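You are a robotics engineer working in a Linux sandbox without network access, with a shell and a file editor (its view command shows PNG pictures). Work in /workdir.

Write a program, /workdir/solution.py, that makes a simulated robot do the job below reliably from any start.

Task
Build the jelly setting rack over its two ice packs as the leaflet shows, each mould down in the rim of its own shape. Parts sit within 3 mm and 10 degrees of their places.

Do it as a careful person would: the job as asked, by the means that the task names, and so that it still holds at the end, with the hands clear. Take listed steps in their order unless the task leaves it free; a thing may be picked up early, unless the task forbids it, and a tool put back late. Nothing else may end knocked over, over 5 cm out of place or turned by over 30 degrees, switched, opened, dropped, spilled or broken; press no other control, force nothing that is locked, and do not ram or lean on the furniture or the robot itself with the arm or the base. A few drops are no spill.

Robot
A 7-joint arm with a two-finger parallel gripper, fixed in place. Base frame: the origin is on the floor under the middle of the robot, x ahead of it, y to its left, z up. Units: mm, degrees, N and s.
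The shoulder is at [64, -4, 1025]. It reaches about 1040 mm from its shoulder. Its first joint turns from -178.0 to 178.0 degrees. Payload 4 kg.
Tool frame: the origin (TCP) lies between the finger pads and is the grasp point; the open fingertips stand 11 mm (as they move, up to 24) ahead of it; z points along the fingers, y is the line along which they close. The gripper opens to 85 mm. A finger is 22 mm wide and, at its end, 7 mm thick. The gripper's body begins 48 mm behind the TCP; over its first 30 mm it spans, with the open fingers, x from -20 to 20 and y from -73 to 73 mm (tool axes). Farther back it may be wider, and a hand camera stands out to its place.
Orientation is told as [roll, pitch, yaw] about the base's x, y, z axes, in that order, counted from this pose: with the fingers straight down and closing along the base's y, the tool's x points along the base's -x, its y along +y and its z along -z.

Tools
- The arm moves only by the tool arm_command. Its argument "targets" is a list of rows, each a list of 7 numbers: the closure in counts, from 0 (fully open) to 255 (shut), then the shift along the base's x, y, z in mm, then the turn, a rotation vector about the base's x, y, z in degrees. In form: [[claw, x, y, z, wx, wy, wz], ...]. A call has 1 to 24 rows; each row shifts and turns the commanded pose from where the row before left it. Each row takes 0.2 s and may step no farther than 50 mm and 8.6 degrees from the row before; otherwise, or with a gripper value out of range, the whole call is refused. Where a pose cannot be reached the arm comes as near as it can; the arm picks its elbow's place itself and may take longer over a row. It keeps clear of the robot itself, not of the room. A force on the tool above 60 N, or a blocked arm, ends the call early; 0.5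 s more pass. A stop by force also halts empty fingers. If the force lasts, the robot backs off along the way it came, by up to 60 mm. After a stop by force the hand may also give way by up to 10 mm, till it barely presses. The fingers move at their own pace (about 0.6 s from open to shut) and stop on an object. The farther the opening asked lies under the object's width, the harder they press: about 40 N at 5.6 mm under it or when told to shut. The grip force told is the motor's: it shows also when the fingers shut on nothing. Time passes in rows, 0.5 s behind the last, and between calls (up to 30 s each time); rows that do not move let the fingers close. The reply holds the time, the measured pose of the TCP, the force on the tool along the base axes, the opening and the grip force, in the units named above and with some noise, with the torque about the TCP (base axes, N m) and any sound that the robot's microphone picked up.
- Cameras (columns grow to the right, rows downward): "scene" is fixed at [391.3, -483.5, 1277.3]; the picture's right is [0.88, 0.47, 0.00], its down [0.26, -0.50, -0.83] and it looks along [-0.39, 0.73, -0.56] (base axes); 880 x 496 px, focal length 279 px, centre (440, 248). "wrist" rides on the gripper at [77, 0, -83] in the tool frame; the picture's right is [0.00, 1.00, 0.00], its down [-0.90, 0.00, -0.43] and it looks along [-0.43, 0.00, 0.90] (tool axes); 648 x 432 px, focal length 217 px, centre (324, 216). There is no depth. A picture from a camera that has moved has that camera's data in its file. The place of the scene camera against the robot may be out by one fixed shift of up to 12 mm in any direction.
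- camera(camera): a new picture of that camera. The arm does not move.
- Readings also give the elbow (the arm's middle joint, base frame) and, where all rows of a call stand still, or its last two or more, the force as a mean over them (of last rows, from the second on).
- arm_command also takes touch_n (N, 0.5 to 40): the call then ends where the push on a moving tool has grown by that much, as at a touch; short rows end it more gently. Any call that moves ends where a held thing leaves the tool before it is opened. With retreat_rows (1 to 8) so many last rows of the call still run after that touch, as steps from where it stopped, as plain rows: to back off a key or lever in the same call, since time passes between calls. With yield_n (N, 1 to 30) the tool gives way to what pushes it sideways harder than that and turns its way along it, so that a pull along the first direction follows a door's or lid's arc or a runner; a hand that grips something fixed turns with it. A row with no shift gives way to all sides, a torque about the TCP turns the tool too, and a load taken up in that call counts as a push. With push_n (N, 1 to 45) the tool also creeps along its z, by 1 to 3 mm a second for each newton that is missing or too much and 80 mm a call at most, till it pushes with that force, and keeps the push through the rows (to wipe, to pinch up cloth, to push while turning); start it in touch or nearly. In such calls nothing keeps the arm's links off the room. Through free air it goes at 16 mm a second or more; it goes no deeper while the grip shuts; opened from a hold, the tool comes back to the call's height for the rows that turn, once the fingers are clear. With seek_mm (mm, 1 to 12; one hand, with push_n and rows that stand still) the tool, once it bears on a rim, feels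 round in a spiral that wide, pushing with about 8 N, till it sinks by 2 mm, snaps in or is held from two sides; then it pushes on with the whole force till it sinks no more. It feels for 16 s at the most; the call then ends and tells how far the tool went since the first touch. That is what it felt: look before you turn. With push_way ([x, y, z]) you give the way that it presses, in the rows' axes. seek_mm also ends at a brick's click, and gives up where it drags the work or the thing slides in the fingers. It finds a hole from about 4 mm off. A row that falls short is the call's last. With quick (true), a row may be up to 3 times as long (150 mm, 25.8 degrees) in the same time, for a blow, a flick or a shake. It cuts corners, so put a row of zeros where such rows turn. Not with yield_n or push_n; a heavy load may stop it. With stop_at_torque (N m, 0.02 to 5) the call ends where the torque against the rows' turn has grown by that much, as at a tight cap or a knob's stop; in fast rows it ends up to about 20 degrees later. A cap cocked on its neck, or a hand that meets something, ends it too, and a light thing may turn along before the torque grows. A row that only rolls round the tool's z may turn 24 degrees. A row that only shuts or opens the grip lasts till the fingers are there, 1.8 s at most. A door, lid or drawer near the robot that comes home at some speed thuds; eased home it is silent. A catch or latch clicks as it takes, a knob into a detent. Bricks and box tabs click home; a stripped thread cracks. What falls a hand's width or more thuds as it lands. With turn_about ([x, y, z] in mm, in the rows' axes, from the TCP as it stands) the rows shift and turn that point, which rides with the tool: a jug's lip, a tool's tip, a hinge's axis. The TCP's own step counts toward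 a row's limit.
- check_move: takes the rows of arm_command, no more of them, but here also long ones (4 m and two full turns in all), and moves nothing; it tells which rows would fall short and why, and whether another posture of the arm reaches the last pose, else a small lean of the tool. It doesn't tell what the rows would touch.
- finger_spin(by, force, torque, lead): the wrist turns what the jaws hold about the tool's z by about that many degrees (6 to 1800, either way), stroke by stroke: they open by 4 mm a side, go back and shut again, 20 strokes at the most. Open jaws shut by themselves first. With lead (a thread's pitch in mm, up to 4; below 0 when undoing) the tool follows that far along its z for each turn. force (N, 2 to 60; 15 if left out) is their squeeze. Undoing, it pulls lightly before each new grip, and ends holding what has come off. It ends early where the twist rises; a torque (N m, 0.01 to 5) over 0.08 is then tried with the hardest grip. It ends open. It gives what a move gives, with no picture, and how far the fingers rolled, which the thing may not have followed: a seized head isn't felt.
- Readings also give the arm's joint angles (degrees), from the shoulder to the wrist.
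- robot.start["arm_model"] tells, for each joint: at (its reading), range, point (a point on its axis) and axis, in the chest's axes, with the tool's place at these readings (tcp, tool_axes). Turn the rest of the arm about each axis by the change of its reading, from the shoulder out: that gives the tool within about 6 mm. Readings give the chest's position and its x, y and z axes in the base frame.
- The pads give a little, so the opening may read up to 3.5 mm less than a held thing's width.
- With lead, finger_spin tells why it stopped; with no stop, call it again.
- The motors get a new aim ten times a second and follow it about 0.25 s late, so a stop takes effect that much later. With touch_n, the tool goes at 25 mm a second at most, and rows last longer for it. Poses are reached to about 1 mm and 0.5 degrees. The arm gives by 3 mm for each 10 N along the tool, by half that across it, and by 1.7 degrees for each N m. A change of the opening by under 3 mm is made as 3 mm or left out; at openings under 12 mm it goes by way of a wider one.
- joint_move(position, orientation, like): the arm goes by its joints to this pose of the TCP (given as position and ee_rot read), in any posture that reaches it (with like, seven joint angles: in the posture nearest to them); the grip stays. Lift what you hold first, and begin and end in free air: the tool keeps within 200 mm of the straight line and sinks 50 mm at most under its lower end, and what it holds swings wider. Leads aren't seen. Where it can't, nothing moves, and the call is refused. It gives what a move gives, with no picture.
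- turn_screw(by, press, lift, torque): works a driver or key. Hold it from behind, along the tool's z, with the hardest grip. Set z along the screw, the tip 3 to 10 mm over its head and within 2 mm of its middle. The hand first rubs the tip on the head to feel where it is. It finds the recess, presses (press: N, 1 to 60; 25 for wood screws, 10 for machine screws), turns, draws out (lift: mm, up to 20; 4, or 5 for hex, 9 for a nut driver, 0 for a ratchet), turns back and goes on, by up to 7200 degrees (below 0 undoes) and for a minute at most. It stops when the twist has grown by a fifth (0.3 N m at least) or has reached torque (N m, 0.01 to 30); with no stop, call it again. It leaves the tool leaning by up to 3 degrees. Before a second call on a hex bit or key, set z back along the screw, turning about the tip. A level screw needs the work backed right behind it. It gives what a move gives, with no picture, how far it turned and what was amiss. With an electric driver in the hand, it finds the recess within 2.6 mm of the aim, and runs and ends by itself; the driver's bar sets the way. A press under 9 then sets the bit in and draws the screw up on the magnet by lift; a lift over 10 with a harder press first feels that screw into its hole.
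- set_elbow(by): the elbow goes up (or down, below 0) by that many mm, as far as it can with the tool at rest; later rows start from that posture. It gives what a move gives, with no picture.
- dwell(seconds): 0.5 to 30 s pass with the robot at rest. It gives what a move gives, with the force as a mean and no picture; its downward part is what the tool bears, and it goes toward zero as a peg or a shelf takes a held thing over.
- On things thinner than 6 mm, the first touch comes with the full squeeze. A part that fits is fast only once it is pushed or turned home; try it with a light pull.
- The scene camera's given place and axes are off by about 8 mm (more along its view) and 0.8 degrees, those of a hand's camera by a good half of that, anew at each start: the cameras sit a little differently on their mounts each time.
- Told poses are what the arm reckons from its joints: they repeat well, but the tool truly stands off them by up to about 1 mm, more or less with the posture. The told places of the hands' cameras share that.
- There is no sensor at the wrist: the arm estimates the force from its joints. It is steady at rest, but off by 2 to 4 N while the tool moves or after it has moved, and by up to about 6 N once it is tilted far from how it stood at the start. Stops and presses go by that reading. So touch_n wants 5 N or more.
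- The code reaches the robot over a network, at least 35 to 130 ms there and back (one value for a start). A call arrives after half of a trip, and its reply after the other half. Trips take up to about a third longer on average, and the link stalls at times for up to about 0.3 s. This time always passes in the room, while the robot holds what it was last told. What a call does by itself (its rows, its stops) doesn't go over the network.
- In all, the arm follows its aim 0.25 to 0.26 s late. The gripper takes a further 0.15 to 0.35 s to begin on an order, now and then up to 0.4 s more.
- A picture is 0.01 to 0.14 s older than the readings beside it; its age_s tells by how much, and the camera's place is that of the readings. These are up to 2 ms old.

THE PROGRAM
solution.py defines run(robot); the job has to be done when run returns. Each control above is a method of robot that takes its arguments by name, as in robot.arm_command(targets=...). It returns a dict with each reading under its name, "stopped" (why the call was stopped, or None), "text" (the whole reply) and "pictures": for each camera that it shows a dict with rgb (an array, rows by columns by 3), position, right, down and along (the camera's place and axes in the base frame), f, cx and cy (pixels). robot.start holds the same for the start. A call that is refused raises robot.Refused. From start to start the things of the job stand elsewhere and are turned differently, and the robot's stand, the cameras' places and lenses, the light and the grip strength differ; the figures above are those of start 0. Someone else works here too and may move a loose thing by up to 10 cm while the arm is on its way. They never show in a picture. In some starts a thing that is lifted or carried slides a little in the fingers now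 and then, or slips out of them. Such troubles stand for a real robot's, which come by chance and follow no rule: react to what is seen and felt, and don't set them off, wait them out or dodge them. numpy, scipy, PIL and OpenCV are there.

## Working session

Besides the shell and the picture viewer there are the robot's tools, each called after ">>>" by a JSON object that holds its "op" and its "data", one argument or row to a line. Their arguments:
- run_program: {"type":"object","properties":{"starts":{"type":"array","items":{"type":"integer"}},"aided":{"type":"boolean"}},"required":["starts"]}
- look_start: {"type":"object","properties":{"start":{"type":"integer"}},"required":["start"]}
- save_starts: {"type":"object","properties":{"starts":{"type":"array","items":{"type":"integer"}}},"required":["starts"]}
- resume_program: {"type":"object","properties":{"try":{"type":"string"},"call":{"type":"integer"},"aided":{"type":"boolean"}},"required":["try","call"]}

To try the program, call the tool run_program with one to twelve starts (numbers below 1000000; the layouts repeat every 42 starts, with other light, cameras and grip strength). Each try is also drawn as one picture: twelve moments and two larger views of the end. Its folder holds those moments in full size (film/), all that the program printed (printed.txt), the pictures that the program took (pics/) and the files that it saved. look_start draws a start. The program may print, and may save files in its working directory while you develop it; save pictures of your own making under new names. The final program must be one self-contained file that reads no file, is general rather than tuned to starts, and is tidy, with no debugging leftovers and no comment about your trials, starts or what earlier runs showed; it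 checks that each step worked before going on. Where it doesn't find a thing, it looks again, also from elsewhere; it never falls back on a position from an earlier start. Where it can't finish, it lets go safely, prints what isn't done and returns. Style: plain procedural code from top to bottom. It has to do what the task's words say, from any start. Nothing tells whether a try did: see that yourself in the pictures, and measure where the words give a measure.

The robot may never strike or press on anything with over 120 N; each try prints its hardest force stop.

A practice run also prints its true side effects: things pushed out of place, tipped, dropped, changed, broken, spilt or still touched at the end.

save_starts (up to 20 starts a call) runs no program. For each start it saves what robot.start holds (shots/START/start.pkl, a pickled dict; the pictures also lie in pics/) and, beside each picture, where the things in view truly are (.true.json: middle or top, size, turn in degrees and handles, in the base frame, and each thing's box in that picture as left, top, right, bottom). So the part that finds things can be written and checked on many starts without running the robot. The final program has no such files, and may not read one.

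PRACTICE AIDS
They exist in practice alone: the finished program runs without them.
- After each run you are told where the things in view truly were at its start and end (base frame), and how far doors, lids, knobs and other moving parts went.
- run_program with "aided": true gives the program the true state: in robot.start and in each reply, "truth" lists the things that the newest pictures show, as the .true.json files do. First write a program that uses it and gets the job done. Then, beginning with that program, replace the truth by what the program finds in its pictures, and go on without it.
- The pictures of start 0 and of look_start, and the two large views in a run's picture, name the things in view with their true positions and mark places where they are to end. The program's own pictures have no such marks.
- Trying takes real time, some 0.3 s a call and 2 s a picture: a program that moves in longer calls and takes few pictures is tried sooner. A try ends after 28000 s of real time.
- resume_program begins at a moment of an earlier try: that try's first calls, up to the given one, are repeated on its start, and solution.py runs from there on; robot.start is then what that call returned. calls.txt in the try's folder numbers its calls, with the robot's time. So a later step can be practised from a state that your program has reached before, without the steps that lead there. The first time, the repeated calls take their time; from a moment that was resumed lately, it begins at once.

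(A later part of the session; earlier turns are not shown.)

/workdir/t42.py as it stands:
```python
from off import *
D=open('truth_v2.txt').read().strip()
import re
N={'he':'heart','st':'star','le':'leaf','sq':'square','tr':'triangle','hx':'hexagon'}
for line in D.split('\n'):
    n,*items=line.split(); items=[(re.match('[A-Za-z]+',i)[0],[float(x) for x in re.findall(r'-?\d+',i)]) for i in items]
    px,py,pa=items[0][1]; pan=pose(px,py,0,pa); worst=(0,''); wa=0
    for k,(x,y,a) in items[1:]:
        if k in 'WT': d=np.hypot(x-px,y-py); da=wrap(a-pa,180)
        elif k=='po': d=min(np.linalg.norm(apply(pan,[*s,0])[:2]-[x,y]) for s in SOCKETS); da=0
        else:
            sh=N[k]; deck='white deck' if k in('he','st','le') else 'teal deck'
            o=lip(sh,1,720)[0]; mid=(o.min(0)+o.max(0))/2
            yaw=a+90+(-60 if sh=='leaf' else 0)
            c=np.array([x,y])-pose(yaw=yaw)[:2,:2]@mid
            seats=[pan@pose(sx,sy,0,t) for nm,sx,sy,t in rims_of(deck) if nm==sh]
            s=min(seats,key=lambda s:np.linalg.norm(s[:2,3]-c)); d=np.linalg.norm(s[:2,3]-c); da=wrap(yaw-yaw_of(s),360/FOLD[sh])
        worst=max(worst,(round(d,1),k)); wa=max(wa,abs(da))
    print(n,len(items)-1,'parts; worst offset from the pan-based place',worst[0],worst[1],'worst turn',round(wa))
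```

>>> {"op": "run_program", "data": {
  "starts": [1041,1042,1043,1044,1045,1046,1047,1048,1049]
}}

```text
start 1041: the program ran to its end; ended at 740 s after 464 calls; force stops 0; side effects: none; picture: runs/048_start1041/film.png
truly, at the start (base frame, mm): ice pan middle [568.0, 337.0, 759.0], turned -95.0 degrees; flat ice pack middle [387.0, 420.0, 753.0], turned -88.0 degrees; flat ice pack middle [390.0, 344.0, 753.0], turned -88.0 degrees; mould deck middle [422.0, 638.0, 761.0], turned -85.0 degrees; deep heart mould middle [486.0, 80.0, 755.0], turned -89.0 degrees; deep heart mould middle [411.0, 79.0, 755.0], turned -89.0 degrees; deep star mould middle [414.0, -71.0, 755.0], turned -89.0 degrees; deep star mould middle [561.0, 81.0, 755.0], turned -89.0 degrees; deep leaf mould middle [562.0, -68.0, 755.0], turned -89.0 degrees; deep leaf mould middle [487.0, -70.0, 755.0], turned -89.0 degrees; mould deck middle [577.0, 651.0, 761.0], turned -85.0 degrees; deep square mould middle [636.0, 8.0, 755.0], turned -89.0 degrees; deep square mould middle [561.0, 7.0, 755.0], turned -89.0 degrees; deep triangle mould middle [415.0, 4.0, 755.0], turned -89.0 degrees; deep triangle mould middle [639.0, 83.0, 755.0], turned -89.0 degrees; deep hexagon mould middle [486.0, 5.0, 755.0], turned -89.0 degrees
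truly, at the end (base frame, mm): ice pan middle [568.0, 337.0, 759.0], turned -95.0 degrees; mould deck middle [567.0, 336.0, 786.0], turned -95.0 degrees; deep heart mould middle [526.0, 282.0, 783.0], turned 85.0 degrees; deep star mould middle [532.0, 340.0, 783.0], turned -59.0 degrees; deep leaf mould middle [536.0, 397.0, 783.0], turned -95.0 degrees; mould deck middle [568.0, 336.0, 846.0], turned -95.0 degrees; deep square mould middle [526.0, 282.0, 843.0], turned -95.0 degrees; deep square mould middle [611.0, 390.0, 843.0], turned -96.0 degrees; deep triangle mould middle [533.0, 343.0, 843.0], turned -35.0 degrees; deep triangle mould middle [610.0, 333.0, 843.0], turned -96.0 degrees; deep hexagon mould middle [600.0, 274.0, 843.0], turned -95.0 degrees; deep hexagon mould middle [536.0, 397.0, 843.0], turned -95.0 degrees; rack leg middle [504.0, 243.0, 803.0], turned -92.0 degrees; rack leg middle [614.0, 234.0, 803.0], turned -93.0 degrees; rack leg middle [521.0, 438.0, 803.0], turned -93.0 degrees; rack leg middle [631.0, 429.0, 803.0], turned -92.0 degrees
The rack is built.

start 1042: the program ran to its end; ended at 751 s after 494 calls; force stops 0; side effects: none; picture: runs/048_start1042/film.png
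truly, at the start (base frame, mm): ice pan middle [731.0, 264.0, 759.0], turned -85.0 degrees; flat ice pack middle [533.0, 361.0, 753.0], turned -88.0 degrees; flat ice pack middle [537.0, 285.0, 753.0], turned -88.0 degrees; mould deck middle [581.0, 579.0, 761.0], turned -93.0 degrees; deep heart mould middle [626.0, 1.0, 755.0], turned -89.0 degrees; deep heart mould middle [551.0, 1.0, 755.0], turned -89.0 degrees; deep star mould middle [553.0, -150.0, 755.0], turned -89.0 degrees; deep star mould middle [701.0, 2.0, 755.0], turned -89.0 degrees; deep leaf mould middle [701.0, -147.0, 755.0], turned -89.0 degrees; deep leaf mould middle [626.0, -148.0, 755.0], turned -89.0 degrees; mould deck middle [737.0, 572.0, 761.0], turned -93.0 degrees; deep square mould middle [775.0, -72.0, 755.0], turned -89.0 degrees; deep square mould middle [700.0, -73.0, 755.0], turned -89.0 degrees; deep triangle mould middle [555.0, -74.0, 755.0], turned -89.0 degrees; deep triangle mould middle [779.0, 4.0, 755.0], turned -89.0 degrees; deep hexagon mould middle [625.0, -74.0, 755.0], turned -89.0 degrees
truly, at the end (base frame, mm): ice pan middle [731.0, 264.0, 759.0], turned -85.0 degrees; mould deck middle [730.0, 264.0, 786.0], turned -85.0 degrees; deep heart mould middle [699.0, 202.0, 783.0], turned 96.0 degrees; deep star mould middle [695.0, 259.0, 783.0], turned -121.0 degrees; deep leaf mould middle [688.0, 318.0, 783.0], turned -84.0 degrees; mould deck middle [730.0, 263.0, 846.0], turned -85.0 degrees; deep square mould middle [700.0, 202.0, 843.0], turned -85.0 degrees; deep square mould middle [762.0, 325.0, 843.0], turned -84.0 degrees; deep triangle mould middle [696.0, 264.0, 843.0], turned -25.0 degrees; deep triangle mould middle [772.0, 267.0, 843.0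], turned -84.0 degrees; deep hexagon mould middle [772.0, 209.0, 843.0], turned -84.0 degrees; deep hexagon mould middle [689.0, 318.0, 843.0], turned -85.0 degrees; rack leg middle [685.0, 161.0, 803.0], turned -82.0 degrees; rack leg middle [667.0, 356.0, 803.0], turned -83.0 degrees; rack leg middle [776.0, 366.0, 803.0], turned -83.0 degrees; rack leg middle [794.0, 171.0, 803.0], turned -82.0 degrees
The rack is built.

start 1043: the program ran to its end; ended at 736 s after 469 calls; force stops 0; side effects: none; picture: runs/048_start1043/film.png
truly, at the start (base frame, mm): ice pan middle [674.0, 364.0, 759.0], turned -70.0 degrees; flat ice pack middle [480.0, 458.0, 753.0], turned -90.0 degrees; flat ice pack middle [480.0, 382.0, 753.0], turned -90.0 degrees; mould deck middle [513.0, 703.0, 761.0], turned -83.0 degrees; deep heart mould middle [586.0, 137.0, 755.0], turned -94.0 degrees; deep heart mould middle [511.0, 141.0, 755.0], turned -94.0 degrees; deep star mould middle [502.0, -9.0, 755.0], turned -94.0 degrees; deep star mould middle [661.0, 132.0, 755.0], turned -94.0 degrees; deep leaf mould middle [650.0, -18.0, 755.0], turned -94.0 degrees; deep leaf mould middle [575.0, -13.0, 755.0], turned -94.0 degrees; mould deck middle [668.0, 723.0, 761.0], turned -83.0 degrees; deep square mould middle [729.0, 53.0, 755.0], turned -94.0 degrees; deep square mould middle [654.0, 57.0, 755.0], turned -94.0 degrees; deep triangle mould middle [509.0, 66.0, 755.0], turned -94.0 degrees; deep triangle mould middle [738.0, 127.0, 755.0], turned -94.0 degrees; deep hexagon mould middle [580.0, 62.0, 755.0], turned -94.0 degrees
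truly, at the end (base frame, mm): ice pan middle [674.0, 364.0, 759.0], turned -70.0 degrees; mould deck middle [674.0, 365.0, 786.0], turned -70.0 degrees; deep heart mould middle [658.0, 296.0, 783.0], turned 110.0 degrees; deep star mould middle [641.0, 351.0, 783.0], turned -106.0 degrees; deep leaf mould middle [619.0, 407.0, 783.0], turned -70.0 degrees; mould deck middle [674.0, 364.0, 846.0], turned -70.0 degrees; deep square mould middle [690.0, 431.0, 843.0], turned -70.0 degrees; deep square mould middle [660.0, 296.0, 843.0], turned -70.0 degrees; deep triangle mould middle [714.0, 378.0, 843.0], turned -70.0 degrees; deep triangle mould middle [644.0, 349.0, 843.0], turned -130.0 degrees; deep hexagon mould middle [729.0, 322.0, 843.0], turned -130.0 degrees; deep hexagon mould middle [620.0, 406.0, 843.0], turned -70.0 degrees; rack leg middle [692.0, 475.0, 803.0], turned -40.0 degrees; rack leg middle [656.0, 254.0, 803.0], turned -100.0 degrees; rack leg middle [589.0, 438.0, 803.0], turned -100.0 degrees; rack leg middle [759.0, 291.0, 803.0], turned -100.0 degrees
The rack is built.

start 1044: the program ran to its end; ended at 734 s after 488 calls; force stops 0; side effects: none; picture: runs/048_start1044/film.png
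truly, at the start (base frame, mm): ice pan middle [566.0, 232.0, 759.0], turned -108.0 degrees; flat ice pack middle [368.0, 308.0, 753.0], turned -88.0 degrees; flat ice pack middle [371.0, 232.0, 753.0], turned -88.0 degrees; mould deck middle [428.0, 546.0, 761.0], turned -80.0 degrees; deep heart mould middle [472.0, -36.0, 755.0], turned -90.0 degrees; deep heart mould middle [397.0, -35.0, 755.0], turned -90.0 degrees; deep star mould middle [396.0, -185.0, 755.0], turned -90.0 degrees; deep star mould middle [548.0, -36.0, 755.0], turned -90.0 degrees; deep leaf mould middle [545.0, -186.0, 755.0], turned -90.0 degrees; deep leaf mould middle [470.0, -186.0, 755.0], turned -90.0 degrees; mould deck middle [581.0, 573.0, 761.0], turned -80.0 degrees; deep square mould middle [620.0, -112.0, 755.0], turned -90.0 degrees; deep square mould middle [545.0, -111.0, 755.0], turned -90.0 degrees; deep triangle mould middle [400.0, -110.0, 755.0], turned -90.0 degrees; deep triangle mould middle [625.0, -37.0, 755.0], turned -90.0 degrees; deep hexagon mould middle [470.0, -111.0, 755.0], turned -90.0 degrees
truly, at the end (base frame, mm): ice pan middle [566.0, 232.0, 759.0], turned -108.0 degrees; mould deck middle [567.0, 232.0, 786.0], turned -108.0 degrees; deep heart mould middle [514.0, 189.0, 783.0], turned 72.0 degrees; deep star mould middle [533.0, 243.0, 783.0], turned -72.0 degrees; deep leaf mould middle [549.0, 298.0, 783.0], turned -107.0 degrees; mould deck middle [566.0, 233.0, 846.0], turned -108.0 degrees; deep square mould middle [620.0, 276.0, 843.0], turned -108.0 degrees; deep square mould middle [514.0, 188.0, 843.0], turned -108.0 degrees; deep triangle mould middle [535.0, 246.0, 843.0], turned -48.0 degrees; deep triangle mould middle [606.0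, 220.0, 843.0], turned -108.0 degrees; deep hexagon mould middle [584.0, 166.0, 843.0], turned -48.0 degrees; deep hexagon mould middle [548.0, 299.0, 843.0], turned -108.0 degrees; rack leg middle [589.0, 122.0, 803.0], turned -76.0 degrees; rack leg middle [544.0, 342.0, 803.0], turned -76.0 degrees; rack leg middle [484.0, 155.0, 803.0], turned -76.0 degrees; rack leg middle [649.0, 309.0, 803.0], turned -76.0 degrees
Setback: the fingers came down on something at the star.
The rack is built.

start 1045: the program ran to its end; ended at 759 s after 491 calls; force stops 0; side effects: none; picture: runs/048_start1045/film.png
truly, at the start (base frame, mm): ice pan middle [611.0, 311.0, 759.0], turned -71.0 degrees; flat ice pack middle [428.0, 408.0, 753.0], turned -91.0 degrees; flat ice pack middle [426.0, 332.0, 753.0], turned -91.0 degrees; mould deck middle [460.0, 629.0, 761.0], turned -90.0 degrees; deep heart mould middle [519.0, 90.0, 755.0], turned -91.0 degrees; deep heart mould middle [444.0, 91.0, 755.0], turned -91.0 degrees; deep star mould middle [441.0, -59.0, 755.0], turned -91.0 degrees; deep star mould middle [594.0, 88.0, 755.0], turned -91.0 degrees; deep leaf mould middle [589.0, -62.0, 755.0], turned -91.0 degrees; deep leaf mould middle [514.0, -60.0, 755.0], turned -91.0 degrees; mould deck middle [616.0, 629.0, 761.0], turned -90.0 degrees; deep square mould middle [666.0, 12.0, 755.0], turned -91.0 degrees; deep square mould middle [591.0, 13.0, 755.0], turned -91.0 degrees; deep triangle mould middle [445.0, 16.0, 755.0], turned -91.0 degrees; deep triangle mould middle [672.0, 87.0, 755.0], turned -91.0 degrees; deep hexagon mould middle [516.0, 15.0, 755.0], turned -91.0 degrees
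truly, at the end (base frame, mm): ice pan middle [611.0, 311.0, 759.0], turned -71.0 degrees; mould deck middle [610.0, 312.0, 786.0], turned -71.0 degrees; deep heart mould middle [594.0, 244.0, 783.0], turned 110.0 degrees; deep star mould middle [577.0, 298.0, 783.0], turned -107.0 degrees; deep leaf mould middle [557.0, 354.0, 783.0], turned -71.0 degrees; mould deck middle [610.0, 311.0, 846.0], turned -71.0 degrees; deep square mould middle [595.0, 244.0, 843.0], turned -71.0 degrees; deep square mould middle [626.0, 378.0, 843.0], turned -71.0 degrees; deep triangle mould middle [575.0, 304.0, 843.0], turned -10.0 degrees; deep triangle mould middle [649.0, 325.0, 843.0], turned -71.0 degrees; deep hexagon mould middle [665.0, 269.0, 843.0], turned -71.0 degrees; deep hexagon mould middle [557.0, 354.0, 843.0], turned -71.0 degrees; rack leg middle [630.0, 422.0, 803.0], turned -72.0 degrees; rack leg middle [590.0, 201.0, 803.0], turned -102.0 degrees; rack leg middle [527.0, 386.0, 803.0], turned -102.0 degrees; rack leg middle [695.0, 236.0, 803.0], turned -102.0 degrees
Setback: the pack has slipped.
The pack has slipped out of the fingers.
The rack is built.

start 1046: the program ran to its end; ended at 790 s after 511 calls; force stops 0; side effects: none; picture: runs/048_start1046/film.png
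truly, at the start (base frame, mm): ice pan middle [636.0, 368.0, 759.0], turned -97.0 degrees; flat ice pack middle [449.0, 457.0, 753.0], turned -89.0 degrees; flat ice pack middle [451.0, 381.0, 753.0], turned -89.0 degrees; mould deck middle [477.0, 669.0, 761.0], turned -83.0 degrees; deep heart mould middle [516.0, 149.0, 755.0], turned -90.0 degrees; deep heart mould middle [441.0, 149.0, 755.0], turned -90.0 degrees; deep star mould middle [441.0, -1.0, 755.0], turned -90.0 degrees; deep star mould middle [591.0, 149.0, 755.0], turned -90.0 degrees; deep leaf mould middle [590.0, 0.0, 755.0], turned -90.0 degrees; deep leaf mould middle [515.0, -1.0, 755.0], turned -90.0 degrees; mould deck middle [632.0, 687.0, 761.0], turned -83.0 degrees; deep square mould middle [664.0, 75.0, 755.0], turned -90.0 degrees; deep square mould middle [589.0, 75.0, 755.0], turned -90.0 degrees; deep triangle mould middle [444.0, 74.0, 755.0], turned -90.0 degrees; deep triangle mould middle [669.0, 150.0, 755.0], turned -90.0 degrees; deep hexagon mould middle [514.0, 74.0, 755.0], turned -90.0 degrees
truly, at the end (base frame, mm): ice pan middle [636.0, 368.0, 759.0], turned -97.0 degrees; mould deck middle [635.0, 368.0, 786.0], turned -96.0 degrees; deep heart mould middle [592.0, 315.0, 783.0], turned 84.0 degrees; deep star mould middle [601.0, 373.0, 783.0], turned -60.0 degrees; deep leaf mould middle [606.0, 430.0, 783.0], turned -97.0 degrees; mould deck middle [636.0, 368.0, 846.0], turned -96.0 degrees; deep square mould middle [593.0, 315.0, 843.0], turned -97.0 degrees; deep square mould middle [679.0, 421.0, 843.0], turned -97.0 degrees; deep triangle mould middle [602.0, 376.0, 843.0], turned -37.0 degrees; deep triangle mould middle [678.0, 364.0, 843.0], turned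 -96.0 degrees; deep hexagon mould middle [666.0, 307.0, 843.0], turned -96.0 degrees; deep hexagon mould middle [606.0, 429.0, 843.0], turned -97.0 degrees; rack leg middle [592.0, 472.0, 803.0], turned -95.0 degrees; rack leg middle [570.0, 277.0, 803.0], turned -95.0 degrees; rack leg middle [702.0, 460.0, 803.0], turned -95.0 degrees; rack leg middle [680.0, 264.0, 803.0], turned -95.0 degrees
Setback: the leaf can't be lined up with its place.
The rack is built.

start 1047: the program ran to its end; ended at 768 s after 470 calls; force stops 0; side effects: none; picture: runs/048_start1047/film.png
truly, at the start (base frame, mm): ice pan middle [731.0, 270.0, 759.0], turned 80.0 degrees; flat ice pack middle [526.0, 358.0, 753.0], turned -90.0 degrees; flat ice pack middle [526.0, 282.0, 753.0], turned -90.0 degrees; mould deck middle [550.0, 602.0, 761.0], turned -92.0 degrees; deep heart mould middle [623.0, 22.0, 755.0], turned -90.0 degrees; deep heart mould middle [548.0, 22.0, 755.0], turned -90.0 degrees; deep star mould middle [549.0, -129.0, 755.0], turned -90.0 degrees; deep star mould middle [699.0, 21.0, 755.0], turned -90.0 degrees; deep leaf mould middle [697.0, -128.0, 755.0], turned -90.0 degrees; deep leaf mould middle [622.0, -128.0, 755.0], turned -90.0 degrees; mould deck middle [706.0, 596.0, 761.0], turned -92.0 degrees; deep square mould middle [772.0, -53.0, 755.0], turned -90.0 degrees; deep square mould middle [697.0, -53.0, 755.0], turned -90.0 degrees; deep triangle mould middle [551.0, -53.0, 755.0], turned -90.0 degrees; deep triangle mould middle [776.0, 22.0, 755.0], turned -90.0 degrees; deep hexagon mould middle [622.0, -53.0, 755.0], turned -90.0 degrees
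truly, at the end (base frame, mm): ice pan middle [731.0, 270.0, 759.0], turned 80.0 degrees; mould deck middle [730.0, 270.0, 786.0], turned -100.0 degrees; deep heart mould middle [683.0, 219.0, 783.0], turned 80.0 degrees; deep star mould middle [695.0, 278.0, 783.0], turned -64.0 degrees; deep leaf mould middle [704.0, 334.0, 783.0], turned 80.0 degrees; mould deck middle [729.0, 271.0, 846.0], turned -100.0 degrees; deep square mould middle [683.0, 220.0, 843.0], turned -100.0 degrees; deep square mould middle [776.0, 321.0, 843.0], turned -100.0 degrees; deep triangle mould middle [770.0, 263.0, 843.0], turned -99.0 degrees; deep triangle mould middle [696.0, 281.0, 843.0], turned -40.0 degrees; deep hexagon mould middle [755.0, 208.0, 843.0], turned -100.0 degrees; deep hexagon mould middle [703.0, 334.0, 843.0], turned -100.0 degrees; rack leg middle [766.0, 164.0, 803.0], turned -100.0 degrees; rack leg middle [658.0, 183.0, 803.0], turned -100.0 degrees; rack leg middle [801.0, 357.0, 803.0], turned -100.0 degrees; rack leg middle [693.0, 377.0, 803.0], turned -100.0 degrees
The rack is built.

start 1048: the program ran to its end; ended at 730 s after 467 calls; force stops 0; side effects: none; picture: runs/048_start1048/film.png
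truly, at the start (base frame, mm): ice pan middle [700.0, 233.0, 759.0], turned -85.0 degrees; flat ice pack middle [530.0, 308.0, 753.0], turned -90.0 degrees; flat ice pack middle [530.0, 232.0, 753.0], turned -90.0 degrees; mould deck middle [546.0, 521.0, 761.0], turned -88.0 degrees; deep heart mould middle [637.0, -5.0, 755.0], turned -93.0 degrees; deep heart mould middle [562.0, -1.0, 755.0], turned -93.0 degrees; deep star mould middle [555.0, -151.0, 755.0], turned -93.0 degrees; deep star mould middle [712.0, -8.0, 755.0], turned -93.0 degrees; deep leaf mould middle [703.0, -158.0, 755.0], turned -93.0 degrees; deep leaf mould middle [629.0, -154.0, 755.0], turned -93.0 degrees; mould deck middle [702.0, 527.0, 761.0], turned -88.0 degrees; deep square mould middle [782.0, -86.0, 755.0], turned -93.0 degrees; deep square mould middle [707.0, -83.0, 755.0], turned -93.0 degrees; deep triangle mould middle [561.0, -76.0, 755.0], turned -93.0 degrees; deep triangle mould middle [790.0, -12.0, 755.0], turned -93.0 degrees; deep hexagon mould middle [632.0, -80.0, 755.0], turned -93.0 degrees
truly, at the end (base frame, mm): ice pan middle [700.0, 233.0, 759.0], turned -85.0 degrees; mould deck middle [699.0, 233.0, 786.0], turned -85.0 degrees; deep heart mould middle [667.0, 172.0, 783.0], turned 95.0 degrees; deep star mould middle [663.0, 230.0, 783.0], turned -49.0 degrees; deep leaf mould middle [657.0, 287.0, 783.0], turned -85.0 degrees; mould deck middle [699.0, 233.0, 846.0], turned -85.0 degrees; deep square mould middle [668.0, 171.0, 843.0], turned -85.0 degrees; deep square mould middle [732.0, 293.0, 843.0], turned -85.0 degrees; deep triangle mould middle [665.0, 233.0, 843.0], turned -25.0 degrees; deep triangle mould middle [741.0, 236.0, 843.0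], turned -84.0 degrees; deep hexagon mould middle [657.0, 287.0, 843.0], turned -85.0 degrees; deep hexagon mould middle [742.0, 178.0, 843.0], turned -85.0 degrees; rack leg middle [762.0, 140.0, 803.0], turned -85.0 degrees; rack leg middle [652.0, 130.0, 803.0], turned -85.0 degrees; rack leg middle [745.0, 335.0, 803.0], turned -83.0 degrees; rack leg middle [636.0, 326.0, 803.0], turned -85.0 degrees
Setback: the pack has slipped.
The pack has slipped out of the fingers.
The rack is built.

start 1049: the program ran to its end; ended at 725 s after 469 calls; force stops 0; side effects: none; picture: runs/048_start1049/film.png
truly, at the start (base frame, mm): ice pan middle [670.0, 265.0, 759.0], turned -68.0 degrees; flat ice pack middle [480.0, 358.0, 753.0], turned -90.0 degrees; flat ice pack middle [480.0, 282.0, 753.0], turned -90.0 degrees; mould deck middle [526.0, 595.0, 761.0], turned -93.0 degrees; deep heart mould middle [585.0, 44.0, 755.0], turned -92.0 degrees; deep heart mould middle [510.0, 47.0, 755.0], turned -92.0 degrees; deep star mould middle [505.0, -103.0, 755.0], turned -92.0 degrees; deep star mould middle [661.0, 41.0, 755.0], turned -92.0 degrees; deep leaf mould middle [653.0, -108.0, 755.0], turned -92.0 degrees; deep leaf mould middle [578.0, -105.0, 755.0], turned -92.0 degrees; mould deck middle [682.0, 588.0, 761.0], turned -93.0 degrees; deep square mould middle [731.0, -37.0, 755.0], turned -92.0 degrees; deep square mould middle [656.0, -34.0, 755.0], turned -92.0 degrees; deep triangle mould middle [510.0, -28.0, 755.0], turned -92.0 degrees; deep triangle mould middle [738.0, 38.0, 755.0], turned -92.0 degrees; deep hexagon mould middle [581.0, -30.0, 755.0], turned -92.0 degrees
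truly, at the end (base frame, mm): ice pan middle [670.0, 265.0, 759.0], turned -68.0 degrees; mould deck middle [669.0, 265.0, 786.0], turned -68.0 degrees; mould deck middle [669.0, 265.0, 846.0], turned -68.0 degrees; deep square mould middle [681.0, 333.0, 843.0], turned -68.0 degrees; deep square mould middle [657.0, 197.0, 843.0], turned -67.0 degrees; deep triangle mould middle [636.0, 255.0, 843.0], turned -8.0 degrees; deep triangle mould middle [707.0, 281.0, 843.0], turned -68.0 degrees; deep hexagon mould middle [726.0, 225.0, 843.0], turned -128.0 degrees; deep hexagon mould middle [613.0, 305.0, 843.0], turned -67.0 degrees; rack leg middle [581.0, 335.0, 803.0], turned -98.0 degrees; rack leg middle [757.0, 195.0, 803.0], turned -98.0 degrees; rack leg middle [655.0, 154.0, 803.0], turned -97.0 degrees; rack leg middle [683.0, 377.0, 803.0], turned -98.0 degrees; ice tray middle [480.0, 270.0, 748.0], turned -90.0 degrees; shapes tray middle [618.0, -32.0, 748.0], turned -92.0 degrees; leaflet middle [910.0, 262.0, 873.0], turned -89.0 degrees
The rack is built.
```

```bash
cd /workdir && cat >> truth_v2.txt <<'EOF'
1041 P568,337,-95 W567,336,-95 he526,282,85 st532,340,-59 le536,397,-95 T568,336,-95 sq526,282,-95 sq611,390,-96 tr533,343,-35 tr610,333,-96 hx600,274,-95 hx536,397,-95 po504,243,0 po614,234,0 po521,438,0 po631,429,0
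1042 P731,264,-85 W730,264,-85 he699,202,96 st695,259,-121 le688,318,-84 T730,263,-85 sq700,202,-85 sq762,325,-84 tr696,264,-25 tr772,267,-84 hx772,209,-84 hx689,318,-85 po685,161,0 po667,356,0 po776,366,0 po794,171,0
1043 P674,364,-70 W674,365,-70 he658,296,110 st641,351,-106 le619,407,-70 T674,364,-70 sq690,431,-70 sq660,296,-70 tr714,378,-70 tr644,349,-130 hx729,322,-130 hx620,406,-70 po692,475,0 po656,254,0 po589,438,0 po759,291,0
1044 P566,232,-108 W567,232,-108 he514,189,72 st533,243,-72 le549,298,-107 T566,233,-108 sq620,276,-108 sq514,188,-108 tr535,246,-48 tr606,220,-108 hx584,166,-48 hx548,299,-108 po589,122,0 po544,342,0 po484,155,0 po649,309,0
1045 P611,311,-71 W610,312,-71 he594,244,110 st577,298,-107 le557,354,-71 T610,311,-71 sq595,244,-71 sq626,378,-71 tr575,304,-10 tr649,325,-71 hx665,269,-71 hx557,354,-71 po630,422,0 po590,201,0 po527,386,0 po695,236,0
1046 P636,368,-97 W635,368,-96 he592,315,84 st601,373,-60 le606,430,-97 T636,368,-96 sq593,315,-97 sq679,421,-97 tr602,376,-37 tr678,364,-96 hx666,307,-96 hx606,429,-97 po592,472,0 po570,277,0 po702,460,0 po680,264,0
1047 P731,270,80 W730,270,-100 he683,219,80 st695,278,-64 le704,334,80 T729,271,-100 sq683,220,-100 sq776,321,-100 tr770,263,-99 tr696,281,-40 hx755,208,-100 hx703,334,-100 po766,164,0 po658,183,0 po801,357,0 po693,377,0
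1048 P700,233,-85 W699,233,-85 he667,172,95 st663,230,-49 le657,287,-85 T699,233,-85 sq668,171,-85 sq732,293,-85 tr665,233,-25 tr741,236,-84 hx657,287,-85 hx742,178,-85 po762,140,0 po652,130,0 po745,335,0 po636,326,0
1049 P670,265,-68 W669,265,-68 T669,265,-68 sq681,333,-68 sq657,197,-67 tr636,255,-8 tr707,281,-68 hx726,225,-128 hx613,305,-67 po581,335,0 po757,195,0 po655,154,0 po683,377,0
EOF
python3 t42.py | tail -9; python3 t43.py 1041 1049; python3 t44.py 1044 1045 1046 1049; for s in 1044 1045 1046 1048; do echo == $s; cat runs/048_start$s/printed.txt; done; grep -h -c "" runs/04[4-8]_start*/printed.txt | sort | uniq -c; grep -v "The rack is built" runs/04[4-8]_start*/printed.txt
```

```text
1041 15 parts; worst offset from the pan-based place 2.0 hx worst turn 1
1042 15 parts; worst offset from the pan-based place 1.4 T worst turn 1
1043 15 parts; worst offset from the pan-based place 1.6 tr worst turn 0
1044 15 parts; worst offset from the pan-based place 1.3 st worst turn 1
1045 15 parts; worst offset from the pan-based place 1.8 tr worst turn 1
1046 15 parts; worst offset from the pan-based place 1.5 po worst turn 1
1047 15 parts; worst offset from the pan-based place 2.8 hx worst turn 1
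1048 15 parts; worst offset from the pan-based place 1.8 po worst turn 1
1049 12 parts; worst offset from the pan-based place 1.6 sq worst turn 1
== 1044
Setback: the fingers came down on something at the star.
The rack is built.
== 1045
Setback: the pack has slipped.
The pack has slipped out of the fingers.
The rack is built.
== 1046
Setback: the leaf can't be lined up with its place.
The rack is built.
== 1048
Setback: the pack has slipped.
The pack has slipped out of the fingers.
The rack is built.
     33 1
      4 2
      4 3
      1 5
runs/045_start1018/printed.txt:Setback: the pack has slipped.
runs/045_start1018/printed.txt:The pack has slipped out of the fingers.
runs/046_start1027/printed.txt:Setback: the white deck has slipped.
runs/046_start1027/printed.txt:The white deck has slipped out of the fingers.
runs/046_start1027/printed.txt:Setback: the teal deck has slipped.
runs/046_start1027/printed.txt:The teal deck has slipped out of the fingers.
runs/046_start1030/printed.txt:Setback: the teal deck has slipped.
runs/046_start1030/printed.txt:The teal deck has slipped out of the fingers.
runs/047_start1037/printed.txt:Setback: the jaws missed the leaf.
runs/047_start1038/printed.txt:Setback: the jaws missed the triangle.
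runs/048_start1044/printed.txt:Setback: the fingers came down on something at the star.
runs/048_start1045/printed.txt:Setback: the pack has slipped.
runs/048_start1045/printed.txt:The pack has slipped out of the fingers.
runs/048_start1046/printed.txt:Setback: the leaf can't be lined up with its place.
runs/048_start1048/printed.txt:Setback: the pack has slipped.
runs/048_start1048/printed.txt:The pack has slipped out of the fingers.
```

View /workdir/view/final_packs.png

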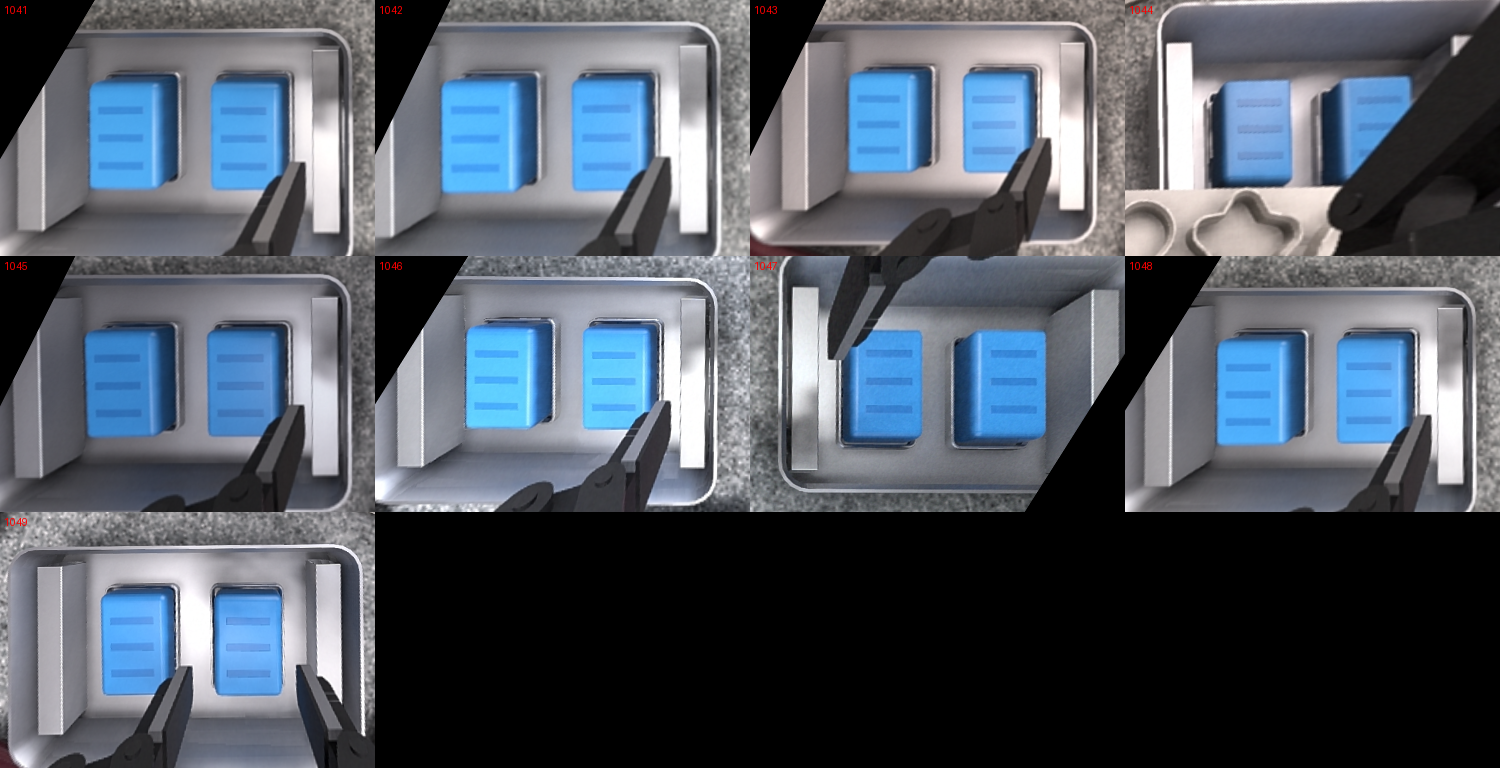

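View /workdir/view/final_lower.png

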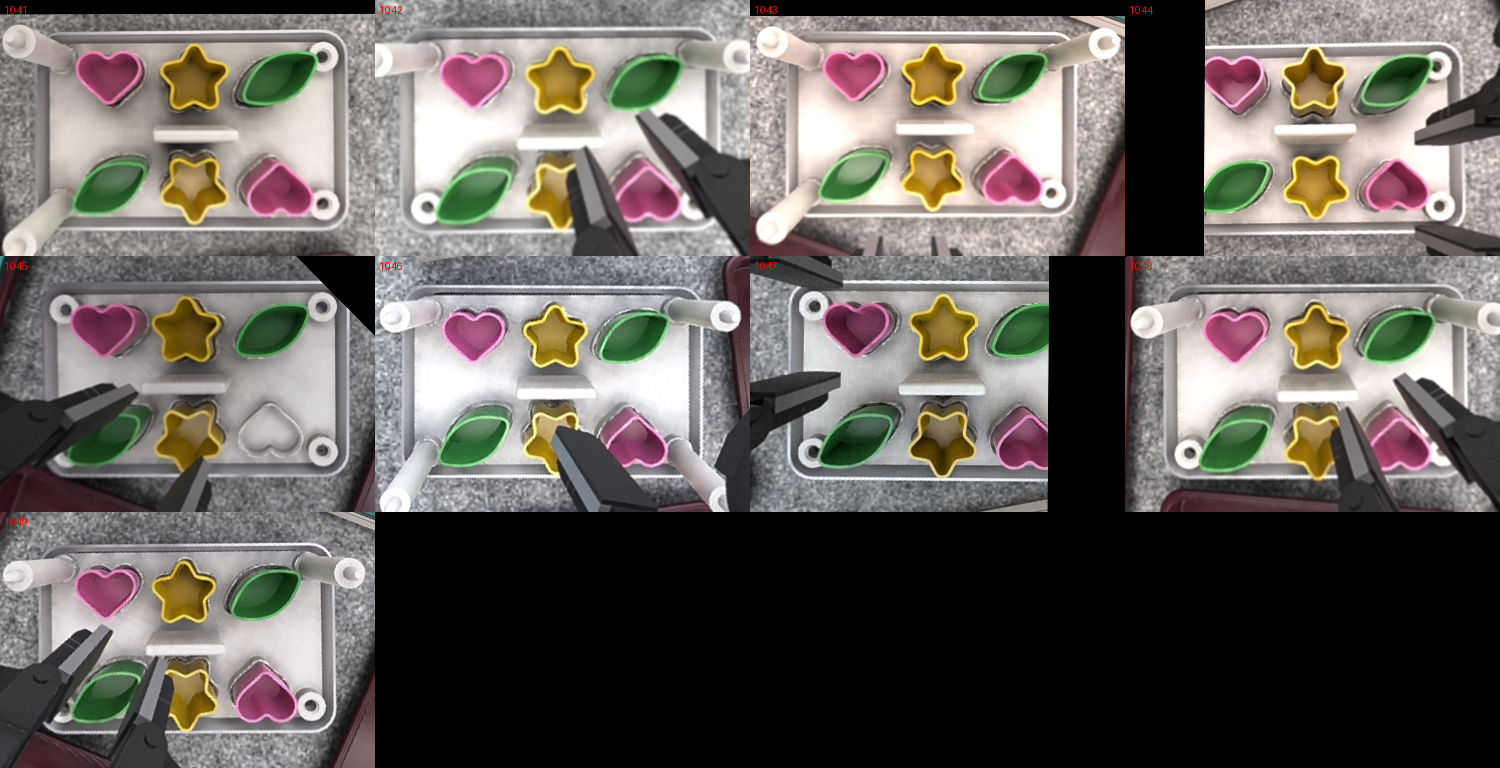

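View /workdir/runs/048_start1046/film.png

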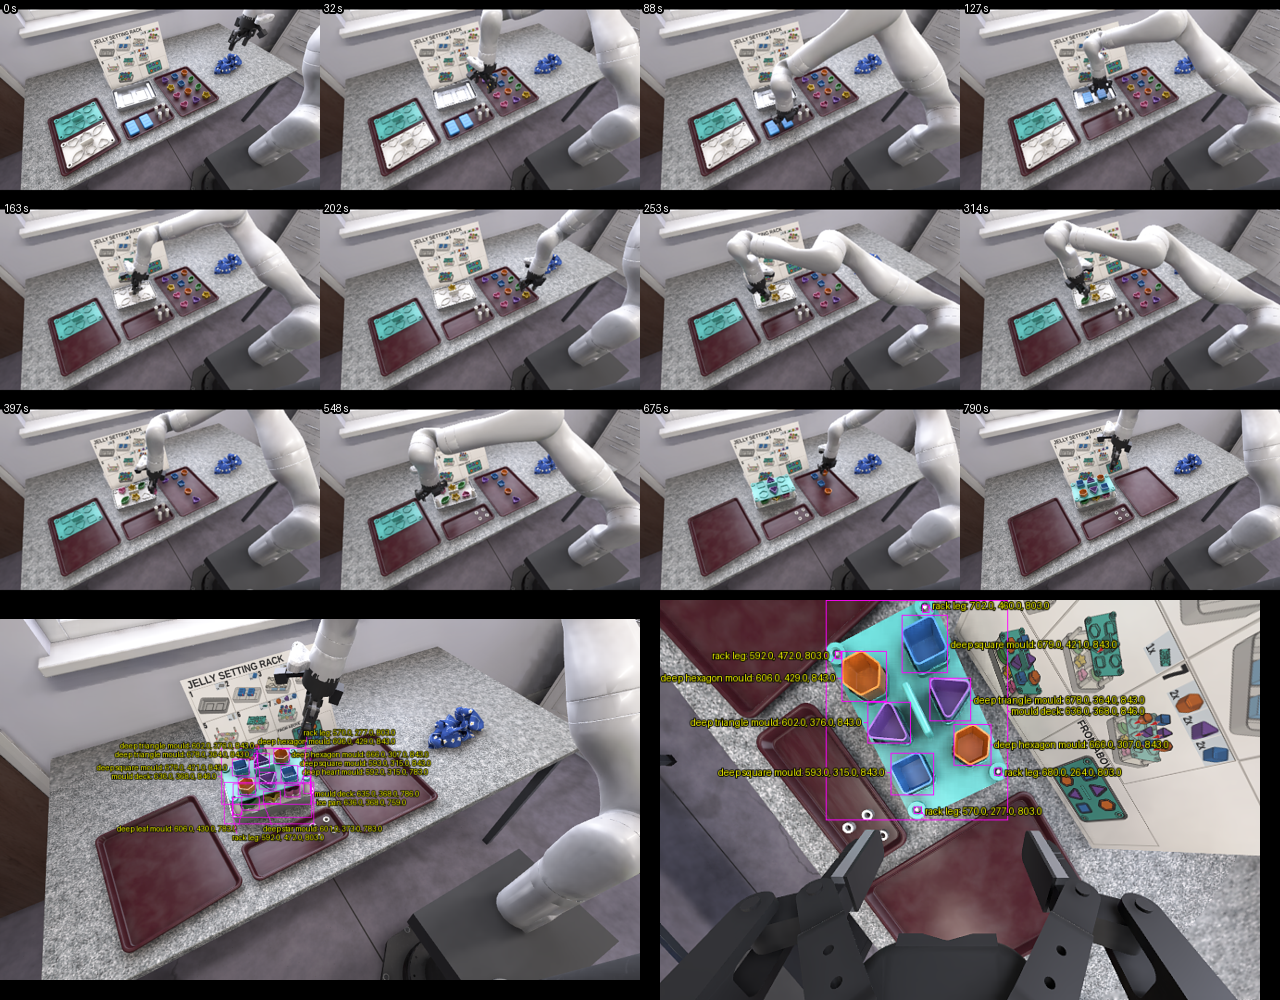

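View /workdir/view/final_lower2.png

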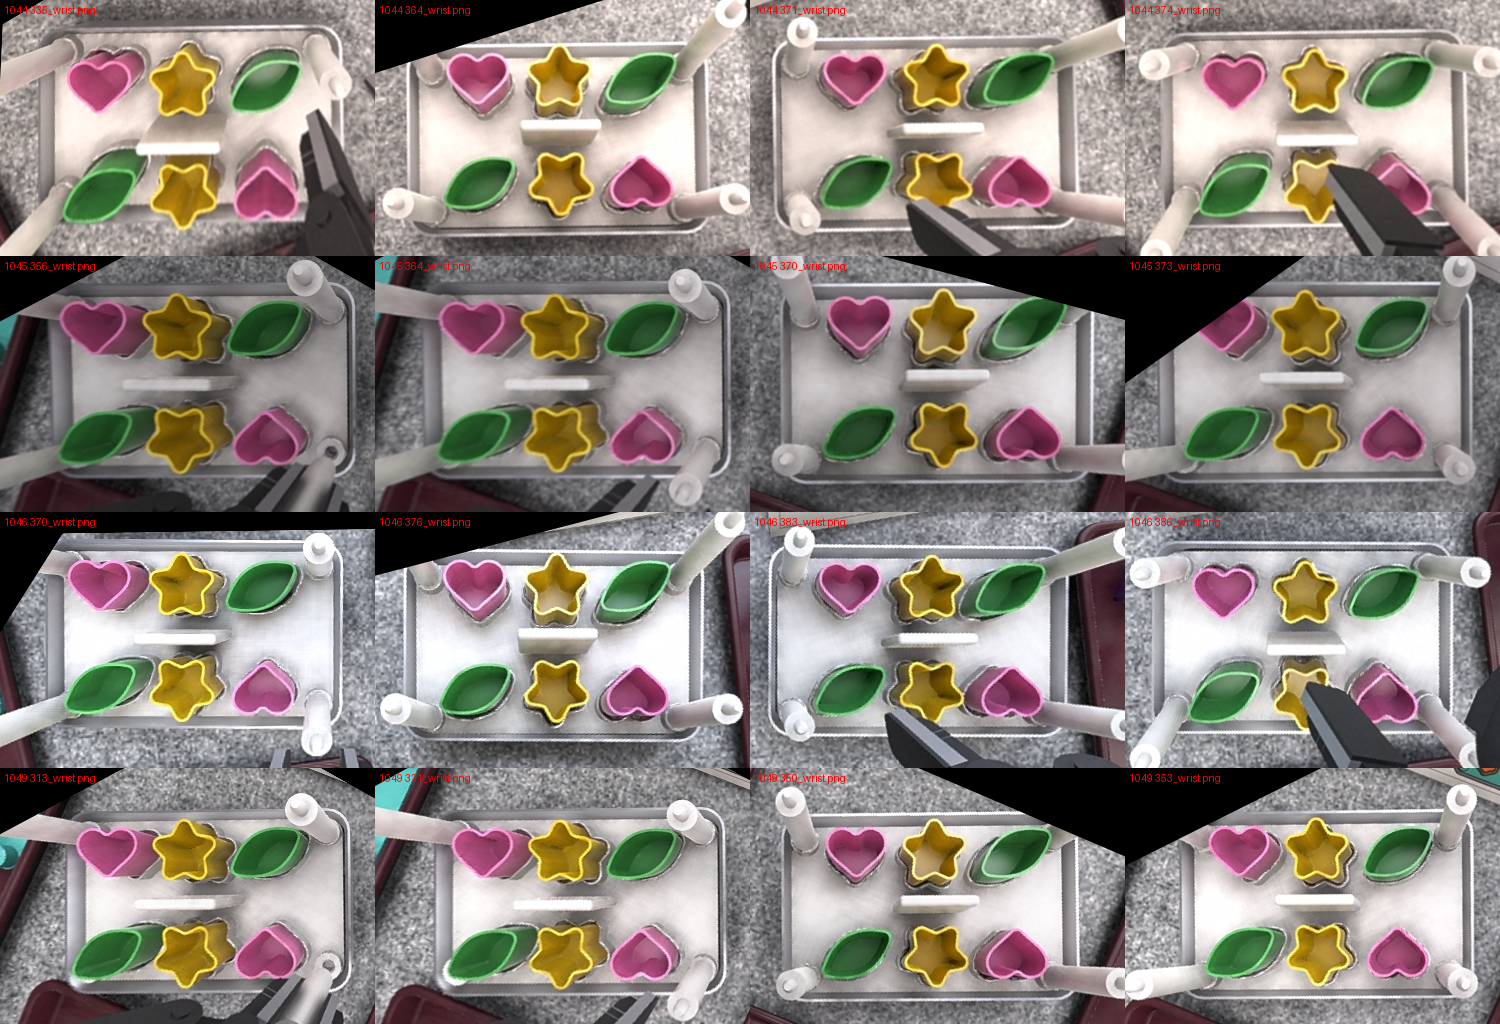

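```bash
cd /workdir && sed -n 1207,1452p solution.py
```

```text
def setting_for(thing, where):
    """The tool's pose for letting a held part go into this place."""
    grip, points, best = np.linalg.inv(thing["pose"]), obstacles(where, thing), (np.inf, None)
    for drawback, release in releases(thing["kind"], where):
        if drawback < best[0]:
            cost, tool = best_setting(thing["kind"], grip, state["width"], release, points)
            best = min(best, (cost + drawback, tool), key=lambda entry: entry[0])
    if best[0] == np.inf:
        raise Setback(f"the {thing['kind']} can't be set down as it is held")
    return best[1]


def aim_for(support, seat):
    """A seat's pose, shifted within its play so that the offsets of the parts below it, and the
    arm's outward drift on the way down, do not add up."""
    place, ideal = pose_of(support) @ seat, seat
    while support["on"] is not None:
        support, ideal = support["on"], support["seat"] @ ideal
    pull = (pose_of(support) @ ideal - place)[:2, 3] / 2
    return pose(*unit(pull) * min(np.linalg.norm(pull), PLAY) - unit(place[:2, 3]) * DRIFT) @ place


def line_up(thing, support, seat):
    """Brings the held part just over its seat, measures both, and gives the tool's pose for setting it."""
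    kind, confirmed = thing["kind"], False
    if kind in RIMS:  # a held deck hides what is below it
        aside, (along, across) = raised(setting_for(thing, pose_of(support) @ seat), 35), pose_of(support)[:2, :2].T
        aside[:2, 3] += 90 * along * np.sign(along @ (state["tool"] - aside)[:2, 3]) - 135 * across * np.sign(across[0])
        view, known = look_from(aside), pose_of(support)
        refit_held(thing, view)
        if keep_track(support, view) < 2:
            slide_to(support, known)
    for _ in range(5):
        travel(raised(setting_for(thing, pose_of(support) @ seat), 17 if kind in SMALL else 30))
        view = look()
        refit_held(thing, view)
        if kind not in RIMS and not confirmed:
            keep_track(support, view)
        confirmed = state["tool"] is not view["tool"]
        goal = setting_for(thing, aim_for(support, seat))
        if near(goal, 5):
            return goal
    raise Setback(f"the {kind} can't be lined up with its place")


def put(thing, support, seat):
    """Sets the held part into its seat, lets go and checks it."""
    for nudge in NUDGES:
        goal = line_up(thing, support, seat)
        goal[:2, 3] += pose(yaw=tool_angles(goal)[0])[:2, :2] @ nudge
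        settle(raised(goal, 13))
        left = lower(raised(goal, -1.5)) - 1.5
        if left < 3:
            break
        lift(20)
    else:
        raise Setback(f"the {thing['kind']} does not go down into its place")
    let_go()
    inward = -np.sign(state["tool"][:2, 1] @ (state["tool"][:2, 3] - SHOULDER[:2]))
    views = [look(), look_from(state["tool"] @ pose(y=80 * inward))]
    if not seated(thing, support, seat, views) and not seated(thing, support, seat, views + views_of(pose_of(thing))):
        raise Setback(f"the {thing['kind']} does not sit in its place")


def let_go():
    hand_over(held(), None)
    set_fingers(state["opening"] + 5.5)
    lift(HOVER + 10)


def set_down(tool):
    """Feels its way down to about this pose of the tool and lets go there."""
    travel(raised(tool, HOVER))
    lower(raised(tool, -8))
    let_go()


def seated(thing, support, seat, views, bar=FAINT):
    """Whether the pictures show a part in its seat. If so, it is booked as sitting there."""
    kind = thing["kind"]
    if kind != "teal deck":  # it hides the deck below it, and the white one hides most of the pan
        below, sureness = refit(support, views)
        if sureness > CONVINCING and (kind != "white deck" or apart(below, pose_of(support)) > 3):
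            slide_to(support, below)
    place, top = pose_of(support) @ seat, np.array([0, 0, SOLIDS[kind][0][2]])
    where, quality = refit_tipped(thing, views, place)
    off = np.linalg.inv(place) @ where
    miss, turn = apply(off, top) - top, 0 if kind == "post" else yaw_of(off)
    if quality < bar or np.linalg.norm(miss[:2]) > 2.3 or abs(miss[2]) > 2.3 or abs(turn) > 7 or tilt_of(off) > 6.5:
        return False
    if kind == "post" and not has_colour(thing, views, where):  # an empty socket shares some of a post's edges
        return False
    thing.update(on=support, seat=seat, pose=seat if kind == "post" else seat @ pose(*miss[:2], 0, turn))
    return True


def free_hand():
    """Sets a part that is still held back where it came from, and raises the hand."""
    thing = held()
    if thing:
        set_fingers(0)
        if state["opening"] < 2.5:
            print(f"The {thing['kind']} has slipped out of the fingers.")
            hand_over(thing, None)
        elif grip_lost():  # it hangs by its very top
            thing["pose"], state["width"] = pose(z=30) @ thing["pose"], state["opening"]
    if held():
        set_down(state["source"])
    else:
        lift(HOVER)


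def fit_part(kind, support, seat, astray=None):
    """One step of the leaflet. A part that has gone astray is looked for and taken anew."""
    state["part"] = astray
    for attempt in range(ATTEMPTS):
        try:
            if attempt:
                free_hand()
            if state["part"]:
                search(state["part"])
                where = pose_of(state["part"])
                if apart(where, pose_of(support) @ seat) < 6 and state["part"]["kind"] == kind \
                        and seated(state["part"], support, seat, views_of(where)):
                    return
                if kind in RIMS:
                    uncover(state["part"], support)
            if kind in RIMS:
                draw_near(things_of(kind)[0], support, seat)
            take(approach(kind, support, seat))
            put(held(), support, seat)
            return
        except Setback as setback:
            print(f"Setback: {setback}.")
    raise Failure(f"the {kind} could not be put in its place")


def review(support):
    """Looks over the small parts that stand on a deck or in the pan, and sets again what has left its seat."""
    views = views_of(pose_of(support))
    for thing in [thing for thing in state["things"] if thing["on"] is support and thing["kind"] not in RIMS]:
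        seat = thing["seat"]
        if not (seated(thing, support, seat, views, PLAIN)
                or seated(thing, support, seat, views_of(pose_of(thing)), CONVINCING)):
            print(f"A {thing['kind']} has left its place.")
            hand_over(thing, None)
            fit_part(thing["kind"], support, seat, thing)
            views = views_of(pose_of(support))


def uncover(deck, support):
    """Takes a deck that has gone astray off the rack, back to the decks' tray, and mends what it has upset."""
    if apart(pose_of(deck), pose_of(support)) < apart(pose_of(deck), state["parking"]):
        take(approach(deck["kind"], {"on": None, "pose": state["parking"]}, pose()))
        set_down(setting_for(deck, state["parking"]))
        search(deck)
    review(support)
    state["part"] = deck


def best_pull(deck, way, seat):
    """How far a deck is best drawn this way before it is taken: not at all unless that helps, and never
    past the near end of its tray, where the white deck lay."""
    start, costs = pose_of(deck), {}
    for pull in [0, *range(15, int((state["parking"] - start)[:2, 3] @ way) + 21, 15)]:
        set_pose(deck, pose(*way * pull) @ start)
        plan = best_plan([deck], seat)
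        costs[pull] = plan["cost"] + (4 + pull / 50 if pull else 0) if plan else np.inf
    set_pose(deck, start)
    return min(costs, key=costs.get)


def draw_near(deck, support, seat):
    """Slides a deck that is out of reach toward the robot, with the shut fingers behind its fin."""
    for _ in range(4):
        where = pose_of(deck)
        where = where @ pose(yaw=0 if where[1, 0] > 0 else 180)
        pull = best_pull(deck, where[:2, 1], pose_of(support) @ seat)
        if not pull:
            return
        for roll in range(15, 46, 5):
            hook = where @ pose(y=-5, z=36) @ small_move(np.array([0, 0, 0, -roll, 0, 0])) @ pose(y=-15) \
                   @ tool_pose([0, 0, 0], 0, 30) @ pose(z=10 - fingertip(0))
            if np.linalg.norm(wrist_of(raised(hook, HOVER))) < ARM_REACH - 15:
                break
        aim_fingers(0)
        travel(raised(hook, HOVER))
        if keep_track(deck, look()) > 3 or not near(hook, 7):
            continue
        if lower(hook) < 5:
            follow([pose(*where[:2, 1] * (pull + 3)) @ hook], 5, touch_n=20)
            set_pose(deck, pose(*(state["tool"][:2, 3] - hook[:2, 3] - 3 * where[:2, 1])) @ pose_of(deck))
            follow([pose(*-4 * where[:2, 1]) @ state["tool"]])
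        lift(HOVER)
        keep_track(deck, look())


def fill(kind, support, seats):
    """Sets a part into each of these seats, the far ones first."""
    for seat in sorted(seats, key=lambda seat: -np.linalg.norm((pose_of(support) @ seat)[:2, 3])):
        fit_part(kind, support, seat)


def fill_rims(deck):
    for shape, *_ in RIMS[deck["kind"]]:
        fill(shape, deck, [pose(x, y, PLATE, turn) for name, x, y, turn in rims_of(deck["kind"]) if name == shape])


def build():
    (pan,), (white,), (teal,) = (things_of(kind) for kind in ("pan", "white deck", "teal deck"))
    state["parking"] = pose_of(white)
    fill("pack", pan, [pose(x, y, PAN_FLOOR) for x, y in POCKETS])
    fill("white deck", pan, [pose(z=LEDGE)])
    fill_rims(white)
    fill("post", white, [pose(x, y, SOCKET) for x, y in SOCKETS])
    review(white)
    fill("teal deck", white, [pose(z=SOCKET + POST)])
    fill_rims(teal)
    review(teal)


def withdraw():
    """Leaves the hand empty and clear of everything."""
    try:
        free_hand()
    except (Setback, state["robot"].Refused):
        if held():
            hand_over(held(), None)
            lower(raised(state["tool"], state["counter"] - state["tool"][2, 3]))
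            set_fingers(state["opening"] + 8)
        follow([raised(state["tool"], HOVER)], 12)


def run(robot):
    state.update(robot=robot, balance=np.ones(3, np.float32), mount=np.eye(4), counter=COUNTER_GUESS, things=[], claw=0)
    note(robot.start)
    try:
        unwind(tool_pose([450, 0, 1000], 0, 10))
        survey()
        build()
        print("The rack is built.")
    except (Setback, Failure, robot.Refused) as trouble:
        placed = [thing["kind"] for thing in state["things"] if isinstance(thing["on"], dict)]
        left = [kind for kind, count in COUNT.items() if kind != "pan" and placed.count(kind) < count]
        print(f"Not done: {trouble}. Still to be set: {', '.join(left) or 'nothing'}.")
    withdraw()
```

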